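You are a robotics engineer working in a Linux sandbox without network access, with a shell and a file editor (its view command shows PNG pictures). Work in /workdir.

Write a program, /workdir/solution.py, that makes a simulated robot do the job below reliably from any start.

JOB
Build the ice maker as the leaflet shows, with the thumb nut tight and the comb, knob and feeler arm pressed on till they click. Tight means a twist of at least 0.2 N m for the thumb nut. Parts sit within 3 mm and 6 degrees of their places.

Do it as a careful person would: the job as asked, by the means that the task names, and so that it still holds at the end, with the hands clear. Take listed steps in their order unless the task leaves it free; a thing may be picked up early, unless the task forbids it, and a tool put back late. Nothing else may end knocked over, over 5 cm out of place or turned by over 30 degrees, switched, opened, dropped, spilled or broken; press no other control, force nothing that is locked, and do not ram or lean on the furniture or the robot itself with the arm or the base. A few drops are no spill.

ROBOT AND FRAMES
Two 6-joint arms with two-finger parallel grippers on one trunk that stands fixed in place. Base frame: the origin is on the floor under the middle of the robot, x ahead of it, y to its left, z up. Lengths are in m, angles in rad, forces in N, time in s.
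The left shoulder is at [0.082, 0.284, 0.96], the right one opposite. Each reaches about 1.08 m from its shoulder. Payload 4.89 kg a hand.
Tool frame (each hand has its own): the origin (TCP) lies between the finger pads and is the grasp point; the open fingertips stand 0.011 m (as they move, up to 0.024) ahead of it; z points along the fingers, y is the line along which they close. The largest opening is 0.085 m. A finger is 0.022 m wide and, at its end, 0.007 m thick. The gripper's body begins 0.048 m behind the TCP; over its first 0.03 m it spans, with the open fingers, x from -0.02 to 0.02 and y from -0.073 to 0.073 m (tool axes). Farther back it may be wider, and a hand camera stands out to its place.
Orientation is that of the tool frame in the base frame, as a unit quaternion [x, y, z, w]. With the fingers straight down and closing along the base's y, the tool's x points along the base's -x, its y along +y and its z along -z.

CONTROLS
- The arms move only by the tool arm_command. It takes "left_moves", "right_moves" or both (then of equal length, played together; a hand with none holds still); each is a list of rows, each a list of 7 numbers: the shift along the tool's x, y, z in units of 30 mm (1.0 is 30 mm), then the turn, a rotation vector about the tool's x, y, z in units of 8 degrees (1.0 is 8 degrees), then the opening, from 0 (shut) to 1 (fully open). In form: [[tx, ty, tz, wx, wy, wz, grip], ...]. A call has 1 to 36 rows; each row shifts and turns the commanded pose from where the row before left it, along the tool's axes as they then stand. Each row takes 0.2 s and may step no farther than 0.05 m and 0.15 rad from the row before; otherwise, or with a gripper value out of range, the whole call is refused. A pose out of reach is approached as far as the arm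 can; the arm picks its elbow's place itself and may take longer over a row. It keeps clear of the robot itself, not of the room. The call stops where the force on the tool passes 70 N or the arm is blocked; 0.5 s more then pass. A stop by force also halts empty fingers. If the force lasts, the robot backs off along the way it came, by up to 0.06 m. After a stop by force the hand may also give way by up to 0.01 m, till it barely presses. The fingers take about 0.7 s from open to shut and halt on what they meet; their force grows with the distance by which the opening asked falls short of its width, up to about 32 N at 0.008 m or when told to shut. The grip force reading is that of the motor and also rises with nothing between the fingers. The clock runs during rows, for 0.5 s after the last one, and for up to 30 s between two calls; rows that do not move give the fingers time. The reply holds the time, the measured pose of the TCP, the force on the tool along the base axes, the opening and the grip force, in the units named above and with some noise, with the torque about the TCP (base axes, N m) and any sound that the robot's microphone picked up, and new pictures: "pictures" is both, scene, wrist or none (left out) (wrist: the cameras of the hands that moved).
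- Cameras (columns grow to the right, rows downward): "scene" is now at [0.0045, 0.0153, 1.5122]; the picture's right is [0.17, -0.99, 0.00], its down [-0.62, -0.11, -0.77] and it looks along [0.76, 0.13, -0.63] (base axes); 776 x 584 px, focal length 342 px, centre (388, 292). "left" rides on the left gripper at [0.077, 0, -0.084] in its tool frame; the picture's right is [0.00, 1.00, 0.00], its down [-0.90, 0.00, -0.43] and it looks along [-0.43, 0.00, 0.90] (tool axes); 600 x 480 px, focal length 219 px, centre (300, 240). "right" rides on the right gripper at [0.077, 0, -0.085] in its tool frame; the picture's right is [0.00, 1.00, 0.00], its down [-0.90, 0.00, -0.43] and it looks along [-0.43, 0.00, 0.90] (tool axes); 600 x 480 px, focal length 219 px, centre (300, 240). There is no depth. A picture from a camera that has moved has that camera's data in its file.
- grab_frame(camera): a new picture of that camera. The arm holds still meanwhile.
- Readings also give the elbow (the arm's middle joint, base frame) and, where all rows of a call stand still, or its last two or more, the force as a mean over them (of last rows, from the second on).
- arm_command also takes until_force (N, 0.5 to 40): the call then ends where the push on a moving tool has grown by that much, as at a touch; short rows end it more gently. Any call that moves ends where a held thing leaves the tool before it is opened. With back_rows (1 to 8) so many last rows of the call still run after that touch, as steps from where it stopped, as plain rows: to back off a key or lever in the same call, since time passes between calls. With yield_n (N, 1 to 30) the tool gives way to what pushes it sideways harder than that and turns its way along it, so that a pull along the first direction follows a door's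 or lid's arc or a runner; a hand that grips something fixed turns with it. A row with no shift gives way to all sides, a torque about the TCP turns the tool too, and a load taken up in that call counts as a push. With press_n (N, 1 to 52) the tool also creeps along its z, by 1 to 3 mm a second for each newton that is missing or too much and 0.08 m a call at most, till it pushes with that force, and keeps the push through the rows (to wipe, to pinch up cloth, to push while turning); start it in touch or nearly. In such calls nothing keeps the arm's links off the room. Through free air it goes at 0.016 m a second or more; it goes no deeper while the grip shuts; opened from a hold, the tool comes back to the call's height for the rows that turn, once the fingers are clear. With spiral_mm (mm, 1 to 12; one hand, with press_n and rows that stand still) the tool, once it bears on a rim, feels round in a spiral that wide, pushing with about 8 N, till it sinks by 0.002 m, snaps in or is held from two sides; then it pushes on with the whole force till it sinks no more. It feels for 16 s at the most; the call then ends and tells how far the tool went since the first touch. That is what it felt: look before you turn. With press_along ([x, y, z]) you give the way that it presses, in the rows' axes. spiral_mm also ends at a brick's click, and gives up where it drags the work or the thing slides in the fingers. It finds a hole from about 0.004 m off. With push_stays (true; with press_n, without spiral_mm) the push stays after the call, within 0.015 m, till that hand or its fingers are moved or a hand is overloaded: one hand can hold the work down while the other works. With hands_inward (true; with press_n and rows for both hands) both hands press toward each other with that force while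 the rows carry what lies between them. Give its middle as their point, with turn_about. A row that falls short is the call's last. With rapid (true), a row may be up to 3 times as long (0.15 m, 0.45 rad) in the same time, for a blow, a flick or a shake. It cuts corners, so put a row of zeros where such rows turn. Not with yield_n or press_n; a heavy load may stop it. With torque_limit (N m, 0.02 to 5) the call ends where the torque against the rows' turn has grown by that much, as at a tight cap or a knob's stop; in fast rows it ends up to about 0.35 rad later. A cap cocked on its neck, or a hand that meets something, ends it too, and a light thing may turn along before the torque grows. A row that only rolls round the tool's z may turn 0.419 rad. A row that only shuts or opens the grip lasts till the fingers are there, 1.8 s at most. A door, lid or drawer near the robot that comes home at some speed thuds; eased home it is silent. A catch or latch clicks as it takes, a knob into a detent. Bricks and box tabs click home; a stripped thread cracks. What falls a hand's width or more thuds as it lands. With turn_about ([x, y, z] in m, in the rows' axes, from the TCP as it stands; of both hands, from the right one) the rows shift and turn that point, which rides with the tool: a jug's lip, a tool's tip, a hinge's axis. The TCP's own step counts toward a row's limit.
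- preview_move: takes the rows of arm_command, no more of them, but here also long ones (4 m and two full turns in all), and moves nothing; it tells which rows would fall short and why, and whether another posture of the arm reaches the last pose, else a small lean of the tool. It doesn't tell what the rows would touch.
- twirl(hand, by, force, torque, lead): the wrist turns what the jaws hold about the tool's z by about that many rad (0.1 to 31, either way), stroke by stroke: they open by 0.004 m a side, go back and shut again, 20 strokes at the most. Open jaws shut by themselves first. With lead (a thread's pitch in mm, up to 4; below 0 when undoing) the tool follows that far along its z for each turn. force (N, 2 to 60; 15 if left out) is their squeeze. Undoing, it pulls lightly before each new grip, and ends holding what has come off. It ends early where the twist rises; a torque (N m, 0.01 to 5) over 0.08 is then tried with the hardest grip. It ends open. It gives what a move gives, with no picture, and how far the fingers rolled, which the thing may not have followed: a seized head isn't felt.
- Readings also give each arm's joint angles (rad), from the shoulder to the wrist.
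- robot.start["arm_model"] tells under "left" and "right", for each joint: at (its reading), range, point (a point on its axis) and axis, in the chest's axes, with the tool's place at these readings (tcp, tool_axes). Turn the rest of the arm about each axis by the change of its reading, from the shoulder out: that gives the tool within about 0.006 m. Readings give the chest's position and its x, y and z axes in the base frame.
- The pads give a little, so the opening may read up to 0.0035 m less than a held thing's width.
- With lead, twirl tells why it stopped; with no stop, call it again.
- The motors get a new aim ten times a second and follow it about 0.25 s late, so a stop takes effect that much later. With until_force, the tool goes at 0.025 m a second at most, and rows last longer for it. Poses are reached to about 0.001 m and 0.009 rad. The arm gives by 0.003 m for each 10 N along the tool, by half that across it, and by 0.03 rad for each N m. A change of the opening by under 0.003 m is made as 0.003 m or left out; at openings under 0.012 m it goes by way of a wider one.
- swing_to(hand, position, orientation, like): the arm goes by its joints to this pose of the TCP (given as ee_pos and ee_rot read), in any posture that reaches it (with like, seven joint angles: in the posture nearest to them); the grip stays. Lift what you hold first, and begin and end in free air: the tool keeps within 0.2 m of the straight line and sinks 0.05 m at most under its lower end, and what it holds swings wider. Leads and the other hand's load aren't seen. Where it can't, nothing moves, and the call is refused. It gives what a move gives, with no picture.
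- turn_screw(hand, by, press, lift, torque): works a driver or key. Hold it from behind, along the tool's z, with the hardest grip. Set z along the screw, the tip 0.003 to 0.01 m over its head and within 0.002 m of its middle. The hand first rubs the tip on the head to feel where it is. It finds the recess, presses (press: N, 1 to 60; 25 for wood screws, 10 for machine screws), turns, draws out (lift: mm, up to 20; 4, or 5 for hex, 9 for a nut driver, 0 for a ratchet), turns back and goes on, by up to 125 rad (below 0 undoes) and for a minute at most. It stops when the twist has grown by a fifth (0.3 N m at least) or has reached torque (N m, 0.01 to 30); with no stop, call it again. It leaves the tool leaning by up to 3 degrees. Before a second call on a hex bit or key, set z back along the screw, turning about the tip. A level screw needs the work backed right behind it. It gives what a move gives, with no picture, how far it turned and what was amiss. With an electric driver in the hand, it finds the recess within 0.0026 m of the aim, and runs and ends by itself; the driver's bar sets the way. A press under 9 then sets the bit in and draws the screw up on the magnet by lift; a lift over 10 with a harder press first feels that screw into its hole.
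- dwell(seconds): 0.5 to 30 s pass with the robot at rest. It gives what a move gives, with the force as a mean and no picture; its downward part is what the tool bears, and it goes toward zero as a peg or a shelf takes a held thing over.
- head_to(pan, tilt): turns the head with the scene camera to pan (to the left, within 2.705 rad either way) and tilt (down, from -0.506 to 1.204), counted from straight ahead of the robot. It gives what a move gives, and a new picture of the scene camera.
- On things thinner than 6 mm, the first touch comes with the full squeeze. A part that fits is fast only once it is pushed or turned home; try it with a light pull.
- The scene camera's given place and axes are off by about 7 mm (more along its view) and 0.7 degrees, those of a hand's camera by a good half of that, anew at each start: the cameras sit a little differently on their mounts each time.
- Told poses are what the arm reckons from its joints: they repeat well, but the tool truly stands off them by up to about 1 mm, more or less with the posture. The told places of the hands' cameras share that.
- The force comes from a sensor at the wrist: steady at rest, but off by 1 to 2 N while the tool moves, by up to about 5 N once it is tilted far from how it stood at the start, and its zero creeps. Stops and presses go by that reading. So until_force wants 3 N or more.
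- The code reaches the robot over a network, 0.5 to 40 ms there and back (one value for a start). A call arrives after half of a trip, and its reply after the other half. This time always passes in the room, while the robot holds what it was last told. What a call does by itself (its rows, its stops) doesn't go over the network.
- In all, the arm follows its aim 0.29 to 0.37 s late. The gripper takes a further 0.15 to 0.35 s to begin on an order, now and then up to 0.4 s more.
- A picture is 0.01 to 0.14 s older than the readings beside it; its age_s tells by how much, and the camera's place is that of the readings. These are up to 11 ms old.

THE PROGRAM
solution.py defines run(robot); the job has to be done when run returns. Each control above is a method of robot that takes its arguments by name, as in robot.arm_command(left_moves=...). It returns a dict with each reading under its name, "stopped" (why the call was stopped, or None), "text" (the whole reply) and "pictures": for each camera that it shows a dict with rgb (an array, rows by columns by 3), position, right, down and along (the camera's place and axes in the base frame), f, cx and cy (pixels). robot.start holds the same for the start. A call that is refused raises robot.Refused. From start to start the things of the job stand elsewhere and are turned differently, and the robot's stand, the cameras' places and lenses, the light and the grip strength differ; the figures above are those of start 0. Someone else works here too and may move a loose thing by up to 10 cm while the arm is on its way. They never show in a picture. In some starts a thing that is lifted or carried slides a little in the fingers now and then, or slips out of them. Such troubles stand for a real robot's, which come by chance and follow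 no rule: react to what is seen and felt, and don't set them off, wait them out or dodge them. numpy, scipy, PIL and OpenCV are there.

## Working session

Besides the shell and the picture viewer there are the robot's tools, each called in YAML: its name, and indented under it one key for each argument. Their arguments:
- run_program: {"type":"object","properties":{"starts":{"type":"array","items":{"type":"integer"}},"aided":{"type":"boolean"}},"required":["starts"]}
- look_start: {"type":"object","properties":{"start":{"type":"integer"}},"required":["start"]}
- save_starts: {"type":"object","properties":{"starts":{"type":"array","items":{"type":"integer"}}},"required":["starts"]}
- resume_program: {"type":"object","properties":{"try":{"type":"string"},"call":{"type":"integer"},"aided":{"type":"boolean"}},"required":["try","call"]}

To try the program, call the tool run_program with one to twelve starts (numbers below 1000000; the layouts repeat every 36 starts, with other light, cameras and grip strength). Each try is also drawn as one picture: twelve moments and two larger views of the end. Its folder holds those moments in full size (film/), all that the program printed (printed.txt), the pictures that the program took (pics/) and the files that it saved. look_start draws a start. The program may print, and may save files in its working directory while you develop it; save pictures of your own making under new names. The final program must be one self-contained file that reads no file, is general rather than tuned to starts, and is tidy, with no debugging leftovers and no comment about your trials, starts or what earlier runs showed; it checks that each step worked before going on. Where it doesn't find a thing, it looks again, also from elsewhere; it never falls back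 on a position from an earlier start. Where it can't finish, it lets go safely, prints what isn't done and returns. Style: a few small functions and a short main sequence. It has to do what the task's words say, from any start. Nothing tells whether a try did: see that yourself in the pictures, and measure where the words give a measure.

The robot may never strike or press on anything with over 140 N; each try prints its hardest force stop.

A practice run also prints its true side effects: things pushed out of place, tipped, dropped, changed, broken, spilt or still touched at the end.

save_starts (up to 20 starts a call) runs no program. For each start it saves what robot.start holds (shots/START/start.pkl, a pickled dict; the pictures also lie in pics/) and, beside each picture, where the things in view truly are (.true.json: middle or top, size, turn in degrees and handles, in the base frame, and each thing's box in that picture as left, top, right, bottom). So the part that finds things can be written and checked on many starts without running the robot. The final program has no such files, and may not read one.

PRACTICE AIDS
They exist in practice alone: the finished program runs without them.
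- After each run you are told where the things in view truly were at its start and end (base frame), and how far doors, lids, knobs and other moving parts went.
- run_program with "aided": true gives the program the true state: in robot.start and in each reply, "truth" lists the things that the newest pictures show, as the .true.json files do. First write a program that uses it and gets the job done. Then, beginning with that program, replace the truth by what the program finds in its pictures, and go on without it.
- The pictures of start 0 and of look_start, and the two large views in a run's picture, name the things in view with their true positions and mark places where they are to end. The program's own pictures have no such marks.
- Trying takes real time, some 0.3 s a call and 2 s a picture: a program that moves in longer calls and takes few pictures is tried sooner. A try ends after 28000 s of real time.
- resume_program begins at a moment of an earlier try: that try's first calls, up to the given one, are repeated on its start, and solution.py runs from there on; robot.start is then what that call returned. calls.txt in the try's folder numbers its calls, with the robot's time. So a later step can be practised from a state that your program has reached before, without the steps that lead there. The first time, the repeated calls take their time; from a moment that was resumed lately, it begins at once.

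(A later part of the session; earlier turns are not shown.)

```bash
cd /workdir && cat mk.sh && wc -l src/* && ./mk.sh final && wc -l solution.py && sed -n 1,400p solution.py
```

```text
#!/bin/bash
cd /workdir; cat src/[a-h]_*.py > sol.py
if [ "$1" = final ]; then cp sol.py solution.py; elif [ -n "$1" ]; then cat sol.py src/hooks.py $2 > solution.py; fi
  181 src/a_geometry.py
  141 src/b_parts.py
  193 src/c_vision.py
  210 src/d_search.py
  141 src/e_arm.py
  232 src/f_plan.py
  329 src/g_bench.py
   16 src/h_main.py
   61 src/hooks.py
 1504 total
1443 solution.py
"""Builds the ice maker of the leaflet, part by part.

Every part is found by laying a model of its edges on the hand cameras' pictures. It is then
gripped from above, measured again in the fingers, lowered into its place and checked.
Lengths are in mm and angles in degrees; a pose is a 4 x 4 matrix.
"""
from contextlib import suppress
from dataclasses import dataclass
from functools import cache, cached_property
from itertools import product

import cv2
import numpy as np
from numpy.linalg import inv, norm
from scipy.spatial import ConvexHull
from scipy.spatial.transform import Rotation

COUNTER = 885.0


class Mishap(Exception):
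    """A step did not work out."""


class Moved(Mishap):
    """A thing was found again in another place."""


class Astray(Mishap):
    """A thing has to be looked for, first of all near this pose."""

    def __init__(self, part, near, what):
        super().__init__(f"the {part.name} {what}")
        self.part, self.near = part, near


# ---------------------------------------------------------------- poses and solids

def pose(shift=(0, 0, 0), turn=(0, 0, 0)):
    T = np.tile(np.eye(4), (*np.shape(turn)[:-1], 1, 1))
    T[..., :3, :3] = Rotation.from_rotvec(turn, degrees=True).as_matrix()
    T[..., :3, 3] = shift
    return T


def flat(x=0, y=0, z=0, yaw=0):
    return pose((x, y, z), (0, 0, yaw))


def raised(T, by):
    return pose((0, 0, by)) @ T


def backed(T, by):
    return T @ pose((0, 0, -by))


def turn_of(T):
    return Rotation.from_matrix(T[:3, :3]).as_rotvec(degrees=True)


def yaw_of(T):
    return np.degrees(np.arctan2(T[1, 0], T[0, 0]))


def tilt_of(T):
    return np.degrees(np.arccos(np.clip(T[2, 2], -1, 1)))


def carry(T, points):
    return np.asarray(points) @ T[:3, :3].T + T[:3, 3]


def unit(v):
    return v / (norm(v, axis=-1, keepdims=True) + 1e-12)


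def oblong(x0, x1, y0, y1, z):
    return np.array([(x0, y0, z), (x1, y0, z), (x1, y1, z), (x0, y1, z)], float)


def circle(x, y, r, z, corners=32):
    a = np.arange(corners) * 2 * np.pi / corners
    return np.c_[x + r * np.cos(a), y + r * np.sin(a), np.full(corners, z)]


def box(x0, x1, y0, y1, z0, z1):
    return oblong(x0, x1, y0, y1, z0), oblong(x0, x1, y0, y1, z1)


def disc(x, y, r, z0, z1):
    return circle(x, y, r, z0), circle(x, y, r, z1)


def slab(x0, x1, outline):
    return tuple(np.array([(x, y, z) for y, z in outline], float) for x in (x0, x1))


class Shape:
    """Convex prisms and level marks on them, with points strung along their edges."""

    def __init__(self, solids, marks=(), blank=None, gap=2.0):
        planes, edges, self.first = [], [], []
        for low, high in solids:
            low2, high2 = np.roll(low, -1, 0), np.roll(high, -1, 0)
            cap = unit(np.cross(low[1] - low[0], low[2] - low[1]))
            normals = np.vstack([unit(np.cross(low2 - low, high - low)), cap, cap])
            on = np.vstack([low, low[0], high[0]])
            normals *= np.sign(((on - (low + high).mean(0) / 2) * normals).sum(1))[:, None]
            self.first.append(len(planes))
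            planes += list(np.c_[normals, (normals * on).sum(1)])
            side = normals[:-2]
            for a, b, other in ((low, low2, normals[-2]), (high, high2, normals[-1]),
                                (low, high, np.roll(side, 1, 0))):
                edges.append(np.stack([a, b, side, other + 0 * side], 1))
        for mark in marks:
            out = 0 * mark + (0, 0, 1 if mark[0, 2] else -1)
            edges.append(np.stack([mark, np.roll(mark, -1, 0), out, out], 1))
        self.planes, edges = np.array(planes), np.vstack(edges)
        self.corners = np.vstack([np.vstack(solid) for solid in solids])
        self.middle = (self.corners.min(0) + self.corners.max(0)) / 2
        self.size = np.ptp(self.corners, axis=0)

        counts = np.maximum(1, norm(edges[:, 1] - edges[:, 0], axis=1) / gap).round().astype(int)
        a, b, n1, n2 = np.repeat(edges, counts, 0).transpose(1, 0, 2)
        points = a + (b - a) * np.concatenate([(np.arange(n) + 0.5) / n for n in counts])[:, None]
        bend = (n1 * n2).sum(1)
        beyond = [self.holds(points + 0.4 * way) for way in (n1 + n2, n1 - n2, n2 - n1)]
        keep = (beyond[0] == beyond[1]) & (beyond[0] == beyond[2]) | (bend > 0.85)
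        if blank:
            keep &= ~Shape([blank], gap=99).holds(points)
        self.points, self.along = points[keep], unit(b - a)[keep]
        self.faces = n1[keep], n2[keep]
        self.inner = self.points - 1.2 * (n1 + n2)[keep]
        self.rounded = ((bend > 0.85) & (bend < 0.9999))[keep]

    def holds(self, points, margin=0.0):
        inside = (abs(points - self.middle) < self.size / 2 + margin).all(1)
        if inside.any():
            over = points[inside] @ self.planes[:, :3].T - self.planes[:, 3]
            inside[inside] = (np.maximum.reduceat(over, self.first, 1) < margin).any(1)
        return inside

    def hides(self, points, eye):
        rate = (eye - points) @ self.planes[:, :3].T + 1e-12
        cut = (self.planes[:, 3] - 0.15 - points @ self.planes[:, :3].T) / rate
        enter = np.maximum.reduceat(np.where(rate < 0, cut, 0), self.first, 1)
        leave = np.minimum.reduceat(np.where(rate > 0, cut, 1), self.first, 1)
        return (enter < leave).any(1)

    def seen_from(self, eye):
        one, two = (((eye - self.points) * face).sum(1) > 0 for face in self.faces)
        k = np.flatnonzero(np.where(self.rounded, one != two, one | two))
        return k[~self.hides(self.points[k], eye)]


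def clash(one, T1, two, T2, margin):
    """Whether two shapes at these poses come nearer to each other than the margin."""
    T = inv(T1) @ T2
    return one.holds(carry(T, two.points), margin).any() or two.holds(carry(inv(T), one.points), margin).any()


def tip_length(width):
    """How far the fingertips stand ahead of the TCP; they swing forward as they close."""
    return np.sqrt(57 ** 2 - (width / 2 - 6.3) ** 2) - 33.2


@cache
def hand_shape(width):
    h, tip = width / 2, tip_length(width)
    solids = [box(-21, 21, -45, 45, -80, -47), box(-38, 38, -45, 45, -200, -78)]
    for s in (1, -1):
        solids += [box(-11.2, 11.2, s * h, s * (h + 6.7), tip - 38, tip),
                   box(-8.5, 8.5, s * (h + 6.7), s * (h + 13.5), tip - 38, tip - 5.5),
                   slab(-19, 19, [(s * (h - 1), tip - 37), (s * (h + 15), tip - 36),
                                  (s * (h + 33), tip - 46), (s * 70, -78), (s * 4, -78)])]
    return Shape(solids, gap=3)


# The camera, the block opposite it and the knuckles, with the room that they sweep as the hand advances.
BULK = Shape([box(-59, 100, -18, 18, -200, -82), box(-19, 19, -72, 72, -200, -78)], gap=5)


# ---------------------------------------------------------------- the kit

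@dataclass(eq=False)
class Part:
    name: str
    shape: Shape
    tints: list                 # (colour, points that show it); no points stands for all over
    grips: tuple                # fingertips' x, y, z, the yaw of their closing line, the width held
    pinches: tuple = ()         # the same for two faces that can be taken from any side; no yaw: top and foot
    place: tuple = (0, 0, 0)    # of its origin, in the mold's frame
    entry: float = 0.0          # how far above its place it is clear of what it goes into
    proud: float = 0.0          # how far above its place it stops before it is pressed or screwed
    slack: float = 2.5          # how much higher than that it may stop and still be on its way in
    play: float = 12.0          # how much wider than the part the fingers open
    period: int = 360           # the turn after which it looks the same; 0 if it is round
    plain: float = 0.45         # the least merit at which it counts as seen

    def tints_seen_from(self, eye):
        for colour, points in self.tints:
            points = self.shape.inner if points is None else points
            yield colour, points[~self.shape.hides(points + 8 * unit(eye - points), eye)]


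def row(xs, y, z):
    return np.array([(x, y, z) for x in xs], float)


def mold_shape():
    solids = [box(-79, 79, -38, -33.7, 0, 35.5), box(-79, 79, 33, 38, 0, 45.7), box(-78, 78, -33, 32, 0, 16),
              box(-117.5, -86.5, -19.4, 19.4, 0, 35.7), box(85.3, 146.6, -55.7, 55.7, 0, 25),
              box(85.2, 106.6, -77.7, -55.8, 0, 25), box(93, 99, -70, -64, 25, 36.7),
              box(98.8, 139.2, -18.3, 26.3, 25, 30.7), disc(116, -36, 11.2, 25, 30.7),
              disc(116, 38, 4.8, 25, 63.5), disc(116, 38, 2.4, 63.5, 82.7)]
    for s in (1, -1):
        solids += [box(s * 79, s * 85, -38, 38, 0, 33.7), box(s * 46.4, s * 63.6, 38, 40.6, 29.7, 65.2)]
        solids += [slab(x, x + 6, [(s * 38, 33.7), (s * 38, 45.7), (s * 6.3, 45.7), (s * 4.4, 43.8),
                                   (s * 4.4, 33.7)]) for x in (-85, 79)]
    marks = [oblong(-114.9, -89.1, -16.8, 16.8, 35.7), oblong(100.6, 137.4, -16.5, 24.5, 30.7),
             circle(116, -36, 8.3, 30.7)]
    return Shape(solids, marks, blank=box(-80, 80, -35, 34, -1, 31))


def rake_shape():
    blade = [(-6, 8.9), (6, 8.9), (6, 19.6), (2.1, 30.8), (-2.1, 30.8), (-6, 19.6)]
    return Shape([box(-78.4, 78.4, -6, 6, 0, 8.9), box(-85, -78.4, -4, 4, 0, 7.8),
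                  box(78.4, 85, -4, 4, 0, 7.8), box(85, 98, -3.4, 3.4, 0, 6.7)]
                 + [slab(x - 2.1, x + 2.1, blade) for x in 19.7 * np.arange(-3.5, 4)])


def cup_shape():
    return Shape([box(-15, 15, -19, 19, 17, 45.9), box(-10.9, 10.9, -14.7, 14.7, 0, 17),
                  box(15, 29.1, -8, 8, 28.8, 30.8), box(15, 29.1, -8, -6, 30.8, 38.7),
                  box(15, 29.1, 6, 8, 30.8, 38.7)], [oblong(-12.8, 12.8, -16.8, 16.8, 45.9)])


def comb_shape():
    return Shape([box(-74.8, 74.8, -5.9, 5.9, 8, 16.8), box(-74.8, 74.8, -5.9, -2.8, 0, 8),
                  box(-74.8, 74.8, 2.8, 5.9, 0, 8)]
                 + [box(x - 4.9, x + 4.9, 5.9, 23.8, 14.5, 16.8) for x in 19.7 * np.arange(-3, 4)])


TABS = [box(x - 0.8, x + 0.8, -3.3, 3.3, 15.3, 23.3) for x in (-4, 4)]
TAB_ENDS = Shape(TABS, blank=box(-5.2, 5.2, -4, 4, 15, 23), gap=0.8)


def thermostat_shape():
    return Shape([disc(0, 0, 7.7, 0, 15.3), *TABS], [circle(0, 0, 7.7, 2.5)],
                 blank=box(-5.2, 5.2, -4, 4, 15, 18.5), gap=1.3)


def module_shape():
    return Shape([box(-17.8, 17.8, -19.7, 19.7, 0, 35.8), disc(0, -12, 4.1, 35.8, 40.2),
                  disc(0, -12, 3, 40.2, 50.4), box(-26.8, -17.8, -12.4, 4.4, 17.4, 23.5),
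                  box(-26.8, -17.8, -12.4, -8.5, 8.3, 17.4), box(-26.8, -17.8, 0.5, 4.4, 8.3, 17.4)],
                 [oblong(-15.1, 15.1, 3.7, 12.1, 35.8)])


def cover_shape():
    walls = [wall for s in (1, -1) for wall in (box(s * 25, s * 27, -52, 52, 0, 38.3),
                                                box(-25, 25, s * 50, s * 52, 0, 38.3))]
    return Shape([box(-27, 27, -52, 52, 38.3, 40.3), *walls],
                 [circle(0, 37.9, 3.3, 40.3), circle(3, -8.1, 4.6, 40.3)])


def nut_shape():
    return Shape([disc(0, 0, 12.3, 6.2, 16.8), disc(0, 0, 4.9, 0, 6.2)], [circle(0, 0, 3.1, 16.8)])


def knob_shape():
    return Shape([disc(0, 0, 11.1, 0, 13.6), (circle(0, 0, 11.1, 13.6), circle(0, 0, 10, 14.9))],
                 [circle(0, 0, 3, 0)])


def feeler_shape():
    return Shape([box(-7.9, 7.9, -7.9, 7.9, 0, 17.3), box(-105.5, -7.9, -2.8, 2.8, 0.5, 12.1),
                  box(-139.2, -105.5, -7.6, 7.6, 0, 11.7)])


def round_grips(z, width):
    return tuple((0, 0, z, yaw, width) for yaw in range(0, 180, 15))


MOLD = Part("mold", mold_shape(), [], grips=((28, 0, 14, 90, 76), (0, 0, 14, 90, 76), (28, -2, 22, 90, 80)))
RAKE = Part("ejector rake", rake_shape(), [("pale", None), ("blue", row((90, 94), 0, 5))],
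            grips=tuple((x, 0, 3, 90, 12) for x in (0, 39.4, -39.4)),
            pinches=(*((x, 0, 6, 90, 12) for x in (0, 39.4, -39.4)), *((0, y, 19.3, 0, 23.9) for y in (6.5, -6.5))),
            place=(0, 0, 34.5), entry=12, slack=5, plain=0.3)
CUP = Part("fill cup", cup_shape(), [("pale", None)],
           grips=((0, 0, 23, 90, 38),), pinches=((0, 0, 31, 90, 38), (7, 0, 33, 0, 44.1)),
           place=(-102, 0, 20.5), entry=16, slack=7)
COMB = Part("stripper comb", comb_shape(), [("blue", None)],
            grips=((0, 18.3, 12, 0, 49.5), *((x, 9, 3, 90, 29.7) for x in (0, 39.4, -39.4))),
            pinches=((0, 22, 15.6, 0, 49.5), (0, 18, 15.6, 0, 49.5), (0, 18.3, 14.4, 0, 49.5), (0, 9, 13, 90, 29.7)),
            place=(0, -36, 28.5), entry=8, proud=1.5, play=3)
THERMOSTAT = Part("thermostat", thermostat_shape(), [("red", circle(0, 0, 5, 9, 6))],
                  grips=round_grips(7, 15.7), pinches=round_grips(12, 15.7),
                  place=(116, -36, 26.5), entry=5, period=180, plain=0.3)
MODULE = Part("drive module", module_shape(), [("dark", None), ("pale", row((-8, 8), 7, 35))],
              grips=((0, 0, 25.5, 0, 36), (2, 0, 12, 90, 39.6)),
              pinches=((0, 0, 22, 90, 39.6), (0, 0, 29, 0, 36), (-4.5, -4, 19, 0, 44.6)),
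              place=(119, 4, 26.5), entry=9, slack=3.5)
COVER = Part("head cover", cover_shape(), [("pale", None), ("dark", np.array([(0, 37.8, 40), (3, -8.1, 40)]))],
             grips=tuple((0, y, 23, 0, 54) for y in (0, 25, -25)),
             pinches=(*((0, y, 22, 0, 54) for y in (0, 35, -35)),
                      *((x, y, 20.2, None, 40.3) for x in (20, -20) for y in (45, -45))),
             place=(116, 0, 26.5), entry=57, play=8)
NUT = Part("thumb nut", nut_shape(), [("gold", None)],
           grips=round_grips(4, 24.7), pinches=round_grips(11.5, 24.7) + round_grips(7.5, 24.7),
           place=(116, 38, 66.5), entry=17, proud=6.5, slack=4.2, period=0, plain=0.35)
KNOB = Part("size knob", knob_shape(), [("blue", None), ("dark", row((0,), 0, 0.3))],
            grips=round_grips(3.5, 22), pinches=round_grips(10, 22) + round_grips(4.5, 22),
            place=(119, -8, 66.5), entry=11, proud=2, slack=3.5, period=0)
FEELER = Part("feeler arm", feeler_shape(), [("pale", None)],
              grips=((-29, 0, 2.5, 90, 5.6), (-70, 0, 2.5, 90, 5.6)),
              pinches=((0, 0, 10, 90, 15.8), (-50, 0, 7, 90, 5.6), (-122, 0, 7, 90, 15.2),
                       *((0, y, z, 0, 15.8) for y in (4.8, -4.8) for z in (14.3, -1.5))),
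              place=(96, -67, 26), entry=11, proud=2, slack=3.5, play=11)
STEPS = (RAKE, CUP, COMB, THERMOSTAT, MODULE, COVER, NUT, KNOB, FEELER)
CLICKING = (COMB, KNOB, FEELER)


# ---------------------------------------------------------------- seeing

MOUNT = pose((76.85, -0.14, -84.6), (0, -25.5, 0)) @ flat(yaw=90)
HAND_OUTLINE = np.array([       # stretches of the open hand's outline, in the tool frame
    (-10.97, 42.74, -24.19, -10.98, 42.77, 5.0), (-5.0, 42.71, 11.16, 6.0, 42.59, 10.91),
    (10.95, 43.18, 7.66, 10.96, 47.61, 7.84), (11.04, 49.05, 5.99, 11.03, 49.09, 0.02),
    (8.17, 58.11, -30.84, 7.42, 63.29, -32.25), (12.1, 73.6, -42.62, 12.39, 71.57, -56.28),
    (-11.93, 60.46, -53.34, -11.98, 61.91, -42.4), (17.7, 39.07, -55.8, 17.63, 32.29, -63.76),
    (10.43, 6.5, -48.55, 10.63, 12.0, -48.5)]).reshape(-1, 2, 3)
LYING = (30, 30, 0.2, 0.1, 0.1, 30)     # how far a thing on the counter may be off a guess
LOOSE = (10, 10, 10, 15, 15, 15)        # the same for one that has fallen
CELL, PAD = 2.0, 90


def sample(image, uv):
    uv = uv.astype(np.float32)
    return cv2.remap(image, uv[..., 0], uv[..., 1], cv2.INTER_CUBIC, borderMode=cv2.BORDER_REPLICATE)


def grain(rgb):
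    """Edge direction at each pixel as cosine and sine of its double; near 0 where no edge is."""
    log = cv2.GaussianBlur(np.log(np.maximum(rgb, 0) + 25), (0, 0), 0.7)
    gx, gy = cv2.Sobel(log, -1, 1, 0, scale=1 / 8), cv2.Sobel(log, -1, 0, 1, scale=1 / 8)
    xx, yy, xy = ((a * b).mean(2) for a, b in ((gx, gx), (gy, gy), (gx, gy)))
    return np.dstack([xx - yy, 2 * xy]) / (xx + yy + 0.02 ** 2)[..., None]


def doubled(n):
    return np.stack([n[..., 0] ** 2 - n[..., 1] ** 2, 2 * n[..., 0] * n[..., 1]], -1)


class View:
    """One picture of a hand camera, with the pose that the hand had."""

    def __init__(self, picture, tcp, mount, width):
        self.rgb = picture["rgb"].astype(np.float32)
        self.f, self.centre = picture["f"], np.array([picture["cx"], picture["cy"]]) - 0.5
        told = np.stack([picture["right"], picture["down"], picture["along"]], 1)
        self.tool = pose(tcp, turn_of(told @ MOUNT[:3, :3].T))
        self.camera = self.tool @ mount
        self.hand = hand_shape(round(width)), self.tool

    def pixel(self, points):
        local = carry(inv(self.camera), points)
        return self.centre + self.f * local[..., :2] / np.maximum(local[..., 2:], 10)

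    def shows(self, points, others):
        """Which of these points are in the picture and hidden by none of the other things."""
        seen = (abs(self.pixel(points) - self.centre) < self.centre - 3).all(1)
        for shape, T in others:
            seen &= ~shape.hides(carry(inv(T), points), (inv(T) @ self.camera)[:3, 3])
        return seen

    def across(self, points, along):
        """Pixels of these edge points and the edges' normals there."""
        uv = self.pixel(points)
        return uv, unit(self.pixel(points + 0.1 * along) - uv) @ [[0, -1], [1, 0]]

    def edges_of(self, shape, T, others):
        k = shape.seen_from((inv(T) @ self.camera)[:3, 3])
        points, along = carry(T, shape.points[k]), shape.along[k] @ T[:3, :3].T
        end_on = abs((unit(points - self.camera[:3, 3]) * along).sum(1)) > 0.96
        keep = self.shows(points, [self.hand, *others]) & ~end_on
        return points[keep], along[keep]

    def nearest_edge(self, uv, n, reach):
        """Distance along n to the likeliest edge within reach (pixels), and its contrast."""
        s = np.arange(-2 * reach - 2, 2 * reach + 2.5) / 2
        line, side = uv[:, None] + s[:, None] * n[:, None], n[:, None] @ [[0, 1], [-1, 0]]
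        profile = sum(sample(self.rgb, line + d * side) for d in (-1, 0, 1)) / 3
        slope = norm(profile[:, 2:] - profile[:, :-2], axis=2) / np.sqrt(3)
        a, b, c, s = slope[:, :-2], slope[:, 1:-1], slope[:, 2:], s[2:-2]
        merit = np.where((b > a) & (b >= c), np.sqrt(b) * np.exp(-(s / reach) ** 2), 0)
        best = np.arange(len(uv)), merit.argmax(1)
        a, b, c = a[best], b[best], c[best]
        return s[best[1]] + np.clip((a - c) / (a - 2 * b + c - 1e-6), -1, 1) / 4, b * (merit[best] > 0)
```

```bash
cd /workdir && sed -n 400,870p solution.py
```

```text
        return s[best[1]] + np.clip((a - c) / (a - 2 * b + c - 1e-6), -1, 1) / 4, b * (merit[best] > 0)

    def pull(self, points, along, about, reach):
        """Normal equations for the shift and turn that bring edge points onto the picture's edges."""
        uv, n = self.across(points, along)
        off, contrast = self.nearest_edge(uv, n, reach)
        weight = contrast ** 2 / (contrast ** 2 + 64) / (1 + (4 * off / reach) ** 2)
        depth = carry(inv(self.camera), points)[:, 2:]
        push = np.c_[self.f * n, -(n * (uv - self.centre)).sum(1)] / depth @ self.camera[:3, :3].T
        axes = about[:3, :3]
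        J = np.c_[push @ axes, np.radians(np.cross(points - about[:3, 3], push)) @ axes]
        return J.T * weight @ J, J.T @ (weight * off)

    @cached_property
    def grain(self):
        return grain(self.rgb)

    @cached_property
    def clear(self):
        """1 at the pixels that the hand does not cover."""
        uv = np.dstack(np.meshgrid(*(np.arange(1.5, n, 4) for n in self.rgb.shape[1::-1])))
        far = carry(self.camera, 300 * np.dstack([(uv - self.centre) / self.f, 1 + 0 * uv[..., 0]]))
        clear = self.shows(far.reshape(-1, 3), [self.hand]).reshape(uv.shape[:2])
        return cv2.resize(cv2.erode(clear.astype(np.float32), None), None, fx=4, fy=4)


def calibrate(picture):
    """The camera's true pose on the hand, from the outline of the open fingers."""
    view = View(picture, (0, 0, 0), MOUNT, 85)
    view.camera = MOUNT
    start, end = HAND_OUTLINE[:, None, 0], HAND_OUTLINE[:, None, 1]
    points = (start + (end - start) * np.linspace(0.04, 0.96, 14)[:, None]).reshape(-1, 3)
    along = np.repeat(unit(end - start)[:, 0], 14, 0)
    points, along = np.vstack([points, points * (1, -1, 1)]), np.vstack([along, along * (-1, 1, -1)])
    log = cv2.GaussianBlur(np.log(view.rgb.mean(2) + 20), (0, 0), 2)
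    slope = np.dstack([cv2.Sobel(log, -1, 1, 0), cv2.Sobel(log, -1, 0, 1)])
    slope /= norm(slope, axis=2, keepdims=True) + 0.4
    shifts = np.mgrid[-9:10, -9:10, -20:21:2].reshape(3, -1).T @ MOUNT[:3, :3].T
    merit = (sample(slope, view.pixel(points - shifts[:, None])) * view.across(points, along)[1]).sum((1, 2))
    about, stiff = pose(MOUNT[:3, 3]), np.diag(1 / np.square((10, 10, 10, 0.6, 0.6, 0.6)))
    move = np.r_[-shifts[merit.argmax()], 0, 0, 0]
    for reach in (5, 4, 3, 3, 2, 2, 1.5, 1.5):
        moved = carry(about @ pose(move[:3], move[3:]) @ inv(about), points)
        uv, n = view.across(moved, along)
        bright, dark = sample(view.rgb, np.stack([uv + reach * n, uv - reach * n])).mean(2)
        keep = (bright > dark + 15) & view.shows(moved, [])
        H, b = view.pull(moved[keep], along[keep], about, reach)
        move += np.linalg.solve(H + stiff, b - stiff @ move)
    return about @ inv(pose(move[:3], move[3:])) @ inv(about) @ MOUNT


def fit(shape, T, views, spread=LYING, others=(), reaches=(3, 2, 2, 1.5, 1.5), about=None):
    """Moves a shape from pose T, as far as spread allows, till its edges lie on the pictures'."""
    about = pose(carry(T, shape.middle)) if about is None else about
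    stiff, move, start = np.diag(1 / np.square(spread)), np.zeros(6), inv(about) @ T
    for i, reach in enumerate(reaches):
        if i % 3 == 0:
            edges = [(view, *view.edges_of(shape, T, others)) for view in views]
            edges = [(v, carry(inv(T), p), d @ T[:3, :3]) for v, p, d in edges if len(p)]
        H, b = stiff, -stiff @ move
        for view, points, along in edges:
            more = view.pull(carry(T, points), along @ T[:3, :3].T, about @ pose(move[:3]), reach)
            H, b = H + more[0], b + more[1]
        move = move + np.linalg.solve(H, b)
        T = about @ pose(move[:3], move[3:]) @ start
    return T


def likeness(shape, T, views, others=(), moves=np.eye(4)[None]):
    """How well the pictures show the shape's edges, from 0 up to 1, after each of these moves."""
    total, count, turns = np.zeros(len(moves)), 5, moves[:, :3, :3].transpose(0, 2, 1)
    for view in views:
        points, along = view.edges_of(shape, T, others)
        if len(points):
            uv, n = view.across(points @ turns + moves[:, None, :3, 3], along @ turns)
            total, count = total + (sample(view.grain, uv) * doubled(n)).sum((1, 2)), count + len(points)
    return total.squeeze() / count


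def grid_of_moves(x=(0,), y=(0,), z=(0,), tip=(0,), yaw=(0,)):
    return np.array([pose(move[:3], (0, *move[3:])) for move in product(x, y, z, tip, yaw)])


NUDGES = grid_of_moves(x=range(-5, 6), y=range(-5, 6))


def refine(shape, T, views, others=(), moves=NUDGES, spread=LYING, about=None, doubts=0):
    """Tries all these moves, so as not to take one edge for another, and fits the best."""
    about = pose(carry(T, shape.middle)) if about is None else about
    moves = about @ moves @ inv(about)
    move = moves[(likeness(shape, T, views, others, moves) - doubts).argmax()]
    return fit(shape, move @ T, views, spread, others, about=about)


SPINS = grid_of_moves(x=(-0.5, 0, 0.5), y=(-0.5, 0, 0.5), yaw=range(-90, 90, 2))


def aligned(part, T, views, others):
    """The thermostat is round, so its tabs alone tell how it is turned."""
    if part is not THERMOSTAT:
        return T
    doubts = 0.12 * np.sqrt(abs(SPINS[:, 1, 0]))
    tabs = refine(TAB_ENDS, T, views, others, SPINS, (0.5, 0.5, 0.2, 0.1, 0.1, 30), T, doubts)
    return T @ flat(yaw=yaw_of(inv(T) @ tabs))


def polish(shape, T, views, others, spread):
    """Tries ever smaller random moves, in the ways that spread leaves free, and fits the best."""
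    for size in (4, 2, 1):
        about = pose(carry(T, shape.middle), turn_of(T) * (spread is LOOSE))
        corners = carry(inv(about) @ T, shape.corners)
        levers = [norm(np.delete(corners, i, 1), axis=1).max() for i in range(3)]
        scale = size * np.r_[1, 1, 1, np.degrees(1) / levers] * (np.array(spread) > 1)
        steps = np.vstack([np.zeros(6), np.random.default_rng(size).normal(size=(300, 6))]) * scale
        T = refine(shape, T, views, others, pose(steps[:, :3], steps[:, 3:]), spread, about)
    return T


def coloured(rgb, colour):
    r, g, b = np.moveaxis(np.log(np.maximum(rgb, 0) + 10), -1, 0)
    light = rgb.max(-1)
    return {"blue": b - r > 0.24, "red": r - g > 0.42, "gold": (g - b > 0.42) & (r - g < 0.42),
            "dark": light < 115,
            "pale": (light > 90) & (abs(r - g) < 0.2) & (abs(g - b) < 0.27)}[colour]


def tint_match(part, T, views, others=()):
    """How well the part shows its colours, from 0 up to 1, for the colour that fits worst."""
    hits = {colour: [] for colour, _ in part.tints}
    for view in views:
        for colour, points in part.tints_seen_from((inv(T) @ view.camera)[:3, 3]):
            points = carry(T, points)
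            points = points[view.shows(points + 8 * unit(view.camera[:3, 3] - points), [view.hand, *others])]
            if len(points):
                hits[colour] += list(coloured(sample(view.rgb, view.pixel(points)[None])[0], colour))
    shares = (1.3 * np.mean(hit) if hit else 0.8 * (rank > 0) for rank, hit in enumerate(hits.values()))
    return min([1, *shares])


def some(items, count):
    return items[np.random.default_rng(0).permutation(len(items))[:count]]


class Chart:
    """The pictures laid onto level planes over a patch of the counter, as seen from above."""

    def __init__(self, views, low, high, things=()):
        self.views, self.low, self.things, self.layers = views, np.array(low, float), things, {}
        self.grid = np.dstack(np.meshgrid(*(np.arange(a, b, CELL / 2) for a, b in zip(low, high))))

    def layer(self, z):
        """Edge directions and colours at this height as a mean over the views, and where it is free."""
        if z not in self.layers:
            points = np.dstack([self.grid, np.full(self.grid.shape[:2], COUNTER + z)])
            cells, total, weights = points[::2, ::2], 0, 0.01
            for view in self.views:
                uv = view.pixel(points).astype(np.float32)
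                rgb = sample(view.rgb, uv)
                steep = (unit(view.camera[:3, 3] - cells)[..., 2:] ** 4).astype(np.float32)
                weight = cv2.remap(view.clear, uv[::2, ::2], None, cv2.INTER_LINEAR)[..., None] * steep
                edges = grain(rgb)
                edges = cv2.GaussianBlur(edges, (0, 0), 1.2) - cv2.blur(edges, (15, 15))
                total, weights = total + weight * np.dstack([edges, rgb])[::2, ::2], weights + weight
            free = ~occupied(cells.reshape(-1, 3), self.things).reshape(cells.shape[:2])
            self.layers[z] = *np.dsplit(total / weights, [2]), free
        return self.layers[z]

    def votes(self, z, what):
        """How far the cells at this height are free, or show this colour or this edge direction."""
        edges, rgb, free = self.layer(z)
        if isinstance(what, str):
            return np.pad(np.float32(free if what == "free" else coloured(rgb, what)), PAD)
        return np.pad(edges @ -np.float32([np.cos(what), np.sin(what)]), PAD)

    def guesses(self, part, rest, level):
        """Scores and poses of the part, the way up that rest has, at this height over the counter."""
        def tally(points, whats):
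            total = np.zeros(self.grid[::2, ::2].shape[:2], np.float32)
            for (j, i, k), what in zip(np.round(points / (CELL, CELL, 4)).astype(int).tolist(), whats):
                total += votes(4 * k, what)[PAD + i:, PAD + j:][:len(total), :total.shape[1]]
            return total / len(points)

        rest = pose((0, 0, -COUNTER)) @ rest
        shape, eye, votes = part.shape, carry(inv(rest), (0, 0, 5000)), cache(self.votes)
        k = shape.seen_from(eye)
        k = k[(abs(shape.along[k] @ rest[2, :3]) < 0.6) & (carry(rest, shape.points[k])[:, 2] > 3)]
        k = k[np.unique(np.round(carry(rest, shape.points[k])[:, :2] / 1.3), axis=0, return_index=True)[1]]
        weight, k = np.sqrt(len(k)), some(k, 70)
        spots = [(what, some(p, 8)) for what, p in (*part.tints_seen_from(eye), ("free", shape.inner)) if len(p)]
        step = min(15, 190 / norm(carry(rest, shape.corners)[:, :2], axis=1).max())
        for yaw in np.arange(0, 1 + (part.period if tilt_of(rest) < 1 else 360), step):
            S = flat(z=level, yaw=yaw) @ rest
            angles = np.round(np.arctan2(*doubled(shape.along[k] @ S[:2, :3].T).T[::-1]) * 2) / 2
            score = weight * tally(carry(S, shape.points[k]), angles.tolist())
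            score *= 0.5 + np.min([tally(carry(S, p), [what] * len(p)) for what, p in spots], 0)
            for _ in range(3):
                i, j = np.unravel_index(score.argmax(), score.shape)
                yield score[i, j], flat(*self.low + CELL * np.array((j, i)), COUNTER) @ S
                score[max(0, i - 6):i + 7, max(0, j - 6):j + 7] = -1


def occupied(points, things):
    inside = np.zeros(len(points), bool)
    for shape, T in things:
        inside |= shape.holds(carry(inv(T), points))
    return inside


def resting(part, R):
    """The part turned by R, with its middle at x = y = 0 and its lowest corner on the counter."""
    R = pose(turn=turn_of(R))
    return pose((*-carry(R, part.shape.middle)[:2], COUNTER - carry(R, part.shape.corners)[:, 2].min())) @ R


def rests_at(part, ways):
    """The part resting at each of these tilts and sides, unless that stands it on end."""
    rests = (resting(part, pose(turn=(tilt, 0, 0)) @ flat(yaw=side)) for tilt, side in ways)
    return [rest for rest in rests if carry(rest, part.shape.middle)[2] < COUNTER + 55]


def rests_of(part):
    """Ways up in which the part may lie on the bare counter: on the larger faces of its hull."""
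    hull, ways = ConvexHull(part.shape.corners), {}
    a, b, c = hull.points[hull.simplices.T]
    for x, y, z in -hull.equations[np.argsort(-norm(np.cross(b - a, c - a), axis=1)), :3]:
        tilt = np.degrees(np.arccos(np.clip(z, -1, 1)))
        side = np.degrees(np.arctan2(x, y)) % (part.period or 1) * (abs(z) < 0.9999)
        ways.setdefault((round(tilt / 15), round(side / 22.5)), (tilt, side))
    return rests_at(part, ways.values())[:20]


def tumbles(part):
    """Ways up in which the part may lie on other things."""
    counts = {tilt: max(1, 4 * round(4 * np.sin(np.radians(tilt)))) for tilt in np.arange(0, 181, 22.5)}
    return rests_at(part, [(tilt, side) for tilt in counts
                           for side in np.arange(0, part.period or 1, 360 / counts[tilt])])


def gap_between(part, T1, T2):
    """How far the part's corners move, at most, from one pose to the other."""
    corners = part.shape.corners if part.period == 360 else np.array([(0, 0, 0), (0, 0, 15)])
    return norm(carry(T1, corners) - carry(T2, corners), axis=1).max()


def middle_of(part, T):
    return carry(T, part.shape.middle)[:2]


def apart(part, poses):
    """The first of these poses in each place."""
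    middles = np.array([middle_of(part, T) for T in poses])
    return [T for i, T in enumerate(poses) if (norm(middles[:i] - middles[i], axis=1) > 35).all()]


def flattened(T):
    return flat(*T[:2, 3], COUNTER, yaw_of(T))


def lies_flat(part, T):
    return gap_between(part, T, flattened(T)) < 4


def settled(part, T):
    """The pose without the small gap that the pictures leave between the part and the counter."""
    gap = carry(T, part.shape.corners)[:, 2].min() - COUNTER
    return flattened(T) if lies_flat(part, T) else raised(T, -gap * (abs(gap) < 1.2))


def nearest_views(views, T, count=3):
    good = [v for v in views if v.shows(T[None, :3, 3], [v.hand])[0]]
    return sorted(good, key=lambda v: norm(v.camera[:3, 3] - T[:3, 3]))[:count]


def merit_of(part, T, views, others=()):
    return likeness(part.shape, T, views, others) * (0.2 + 0.8 * tint_match(part, T, views, others))


def evidence_for(part, T, views, others):
    """Grows with the length of the pictures' edges that the part accounts for at this pose."""
    total = 0
    for view in views:
        uv, n = view.across(*view.edges_of(part.shape, T, others))
        if len(uv):
            _, cell, crowd = np.unique(np.round(uv / 2) @ (1, 1000), return_inverse=True, return_counts=True)
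            total += (((sample(view.grain, uv[None])[0] * doubled(n)).sum(1) - 0.25) / crowd[cell]).sum()
    return total * tint_match(part, T, views, others)


def possible(part, T, others):
    """Whether the part would lie on something at this pose, and within nothing."""
    inner = carry(T, part.shape.inner)
    low = inner[:, 2].min() - COUNTER
    return part is MOLD or (low > -5 and (low < 8 or occupied(inner - (0, 0, 9), others).any())
                            and occupied(inner, others).mean() < 0.2)


def alike(part, T1, T2):
    return gap_between(part, T1, T2) < 12 and T1[:3, 2] @ T2[:3, 2] > 0.85


def shortlist(part, chart, around, rests, level, count):
    """The best guesses that are possible and differ from each other."""
    poses, guesses = [], [guess for rest in rests for guess in chart.guesses(part, rest, level)]
    for _, T in sorted(guesses, key=lambda guess: -guess[0])[:1000]:
        if possible(part, T, around(part, T)) and not any(alike(part, T, other) for other in poses):
            poses.append(T)
        if len(poses) == count:
            break
    return poses


def detect(part, chart, around, fallen=False):
    """Poses in which the part is seen, the likeliest first; around(part, T) gives the other things."""
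    guesses, found = shortlist(part, chart, around, [resting(part, np.eye(4))], 0, 10), []
    if fallen:
        guesses += [T for rest in rests_of(part) for T in shortlist(part, chart, around, [rest], 0, 4)]
        for z in range(0, 73, 8):
            if z == 0 or not chart.layer(z - 4)[2].all():
                guesses += shortlist(part, chart, around, tumbles(part), z, 12)
    for T in guesses:
        views, others = nearest_views(chart.views, T @ pose(part.shape.middle)), around(part, T)
        for spread, trust in ((LYING, 1), (LOOSE, 0.95))[:1 + fallen]:
            T = polish(part.shape, T, views, others, spread)
            if possible(part, T, others) and merit_of(part, T, views, others) > part.plain:
                found.append((trust * evidence_for(part, T, chart.views, others), aligned(part, T, views, others)))
    return [T for _, T in sorted(found, key=lambda finding: -finding[0])]


# ---------------------------------------------------------------- the arms

DOWN = pose(turn=(0, 180, 0))
HIGH = COUNTER + 100        # whatever travels passes above this


def leaned(T, lean):
    """The pose turned about its own origin by a rotation vector in the base's axes."""
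    return pose(T[:3, 3], lean) @ pose(turn=turn_of(T))


def lean_of(tool):
    return tilt_of(tool @ DOWN)


class Arm:
    def __init__(self, robot, side):
        self.robot, self.side = robot, side
        self.sign = 1 if side == "left" else -1
        self.shoulder = np.array([60, 420 * self.sign, 960])
        self.mount = calibrate(robot.start["pictures"][side])
        self.opening, self.clicked = 85.0, False
        self.load, self.held = None, np.eye(4)      # the part in the fingers and its pose in them
        self.note(robot.start)

    def note(self, reply):
        turn = Rotation.from_quat(reply[self.side + "_ee_rot"]).as_rotvec(degrees=True)
        self.tool = pose(1000 * np.array(reply[self.side + "_ee_pos"]), turn)
        self.width = 1000 * reply[self.side + "_width"]
        self.force = np.array(reply[self.side + "_ft_force"])
        self.clicked |= any(sound in str(reply.get("heard")) for sound in ("snap", "click"))
        return reply

    def posture(self, T):
        """Spare reach at this tool pose, heading of the arm's plane, and height of the forearm's end."""
        wrist = T[:3, 3] - 242 * T[:3, 2] - self.shoulder
        heading = np.arctan2(wrist[1], wrist[0]) + self.sign * np.arcsin(134 / norm(wrist[:2]))
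        ahead = np.array([np.cos(heading), np.sin(heading), 0])
        end = wrist - 100 * unit(np.cross(T[:3, 2], np.cross((0, 0, 1), ahead)))
        return 817 - np.hypot(end @ ahead, end[2]), np.degrees(heading), self.shoulder[2] + end[2]

    def angles(self, T):
        """The tool's lean about the base's x and y, and its yaw as the wrist has to wind it."""
        lean = unit(np.cross((0, 0, -1), T[:3, 2])) * lean_of(T)
        heading = self.posture(T)[1]
        yaw = yaw_of(leaned(T, -lean) @ DOWN)
        return np.r_[lean[:2], heading + (yaw - heading + 180) % 360 - 180]

    def reaches(self, T):
        """Whether the arm gets there, without its wrist wound up or down on the counter."""
        spare, heading, height = self.posture(T)
        return (spare > 6 and height > HIGH + 10 and abs(self.angles(T)[2] - heading) < 160
                and T[:3, 2] @ flat(yaw=heading)[:3, 0] < 0.66)

    def stretched(self, T):
        """The pose, leaned outward as far as is needed to reach it."""
        outward = unit(np.cross(T[:3, 3] - self.shoulder, (0, 0, 1)))
        for _ in range(20):
            if self.posture(T)[0] > 8:
                break
            T = leaned(T, 2 * outward)
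        return T

    def drawn_up(self, T, by):
        """A load goes straight up; empty fingers draw back along themselves."""
        return self.stretched(raised(T, by) if self.load else backed(T, by / -T[2, 2]))

    def lifted(self, T):
        """The pose drawn up till the hand and its load pass over all that is on the counter."""
        ends = np.vstack([(0, 0, 24), *(carry(self.held, self.load.shape.corners) if self.load else ())])
        height = HIGH + 30 * (lean_of(T) > 38)
        for _ in range(2):
            T = self.drawn_up(T, max(0, height - carry(T, ends)[:, 2].min()))
        return T

    def way_up(self):
        top = self.lifted(self.tool)
        return self.drawn_up(self.tool, min(25, top[2, 3] - self.tool[2, 3])), top

    def command(self, rows, **options):
        rows = [[*map(float, r), self.opening / 85] for r in rows]
        for i in range(0, len(rows), 36):
            reply = self.note(self.robot.arm_command(**{self.side + "_moves": rows[i:i + 36]}, **options))
            if reply["stopped"]:
                break
        if self.load and (self.width < 3 or "left the tool" in str(reply["stopped"])):
            part, T, self.load, self.held = self.load, self.tool @ self.held, None, np.eye(4)
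            raise Astray(part, T, "has slipped out of the fingers")
        return reply

    def move(self, *way, step=40.0, **options):
        """Goes in straight lines through these poses; tells whether it was stopped."""
        rows, T = [], self.tool
        for goal in way:
            ends = [np.r_[P[:3, 3], self.angles(P)] for P in (T, goal)]
            change = ends[1] - ends[0]
            count = int(max(norm(change[:3]) / step, norm(change[3:]) / 7)) + 1
            for x in np.linspace(*ends, count + 1)[1:]:
                after = pose(x[:3], (*x[3:5], 0)) @ flat(yaw=x[5]) @ DOWN
                rows.append(np.r_[(inv(T) @ after)[:3, 3] / 30, turn_of(inv(T) @ after) / 8])
                T = after
        return self.command(rows, **options)["stopped"]

    def go(self, *way, **options):
        """Moves through what should be free air."""
        stopped = self.move(*way, **options)
        if stopped or norm(self.force) > 25 or norm(self.tool[:3, 3] - way[-1][:3, 3]) > 20:
            raise Mishap(f"the {self.side} arm did not get through")

    def settle(self, goal):
        """Corrects till the joints, which stick a little, have the tool or its load at the goal."""
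        held = self.held
        self.go(goal @ inv(held), step=15)
        for _ in range(6):
            miss = inv(goal) @ self.tool @ held
            if norm(miss[:2, 3]) < 0.45 and abs(miss[2, 3]) < 1.2 and abs(turn_of(miss)).max() < 0.45:
                break
            self.go(self.tool @ held @ pose(-0.7 * miss[:3, 3], -0.7 * turn_of(miss)) @ inv(held))

    def lower(self, goal, clear):
        """Lets the tool or its load down till it bears."""
        self.settle(raised(goal, clear))
        self.move(raised(goal, -3) @ inv(self.held), step=1.5, until_force=6)

    def height_over(self, goal):
        return (self.tool @ self.held - goal)[2, 3]

    def let_go(self, play):
        self.load, self.held = None, np.eye(4)
        self.set_opening(self.width + play)
        self.go(*self.way_up(), step=15)

    def set_opening(self, width):
        self.opening = min(85.0, width)
        self.command(np.zeros((1, 6)))

    def look(self):
        picture = self.command(np.zeros((1, 6)), pictures="wrist")["pictures"][self.side]
        return View(picture, self.tool[:3, 3], self.mount, self.width)


# ---------------------------------------------------------------- choosing grips and places
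```

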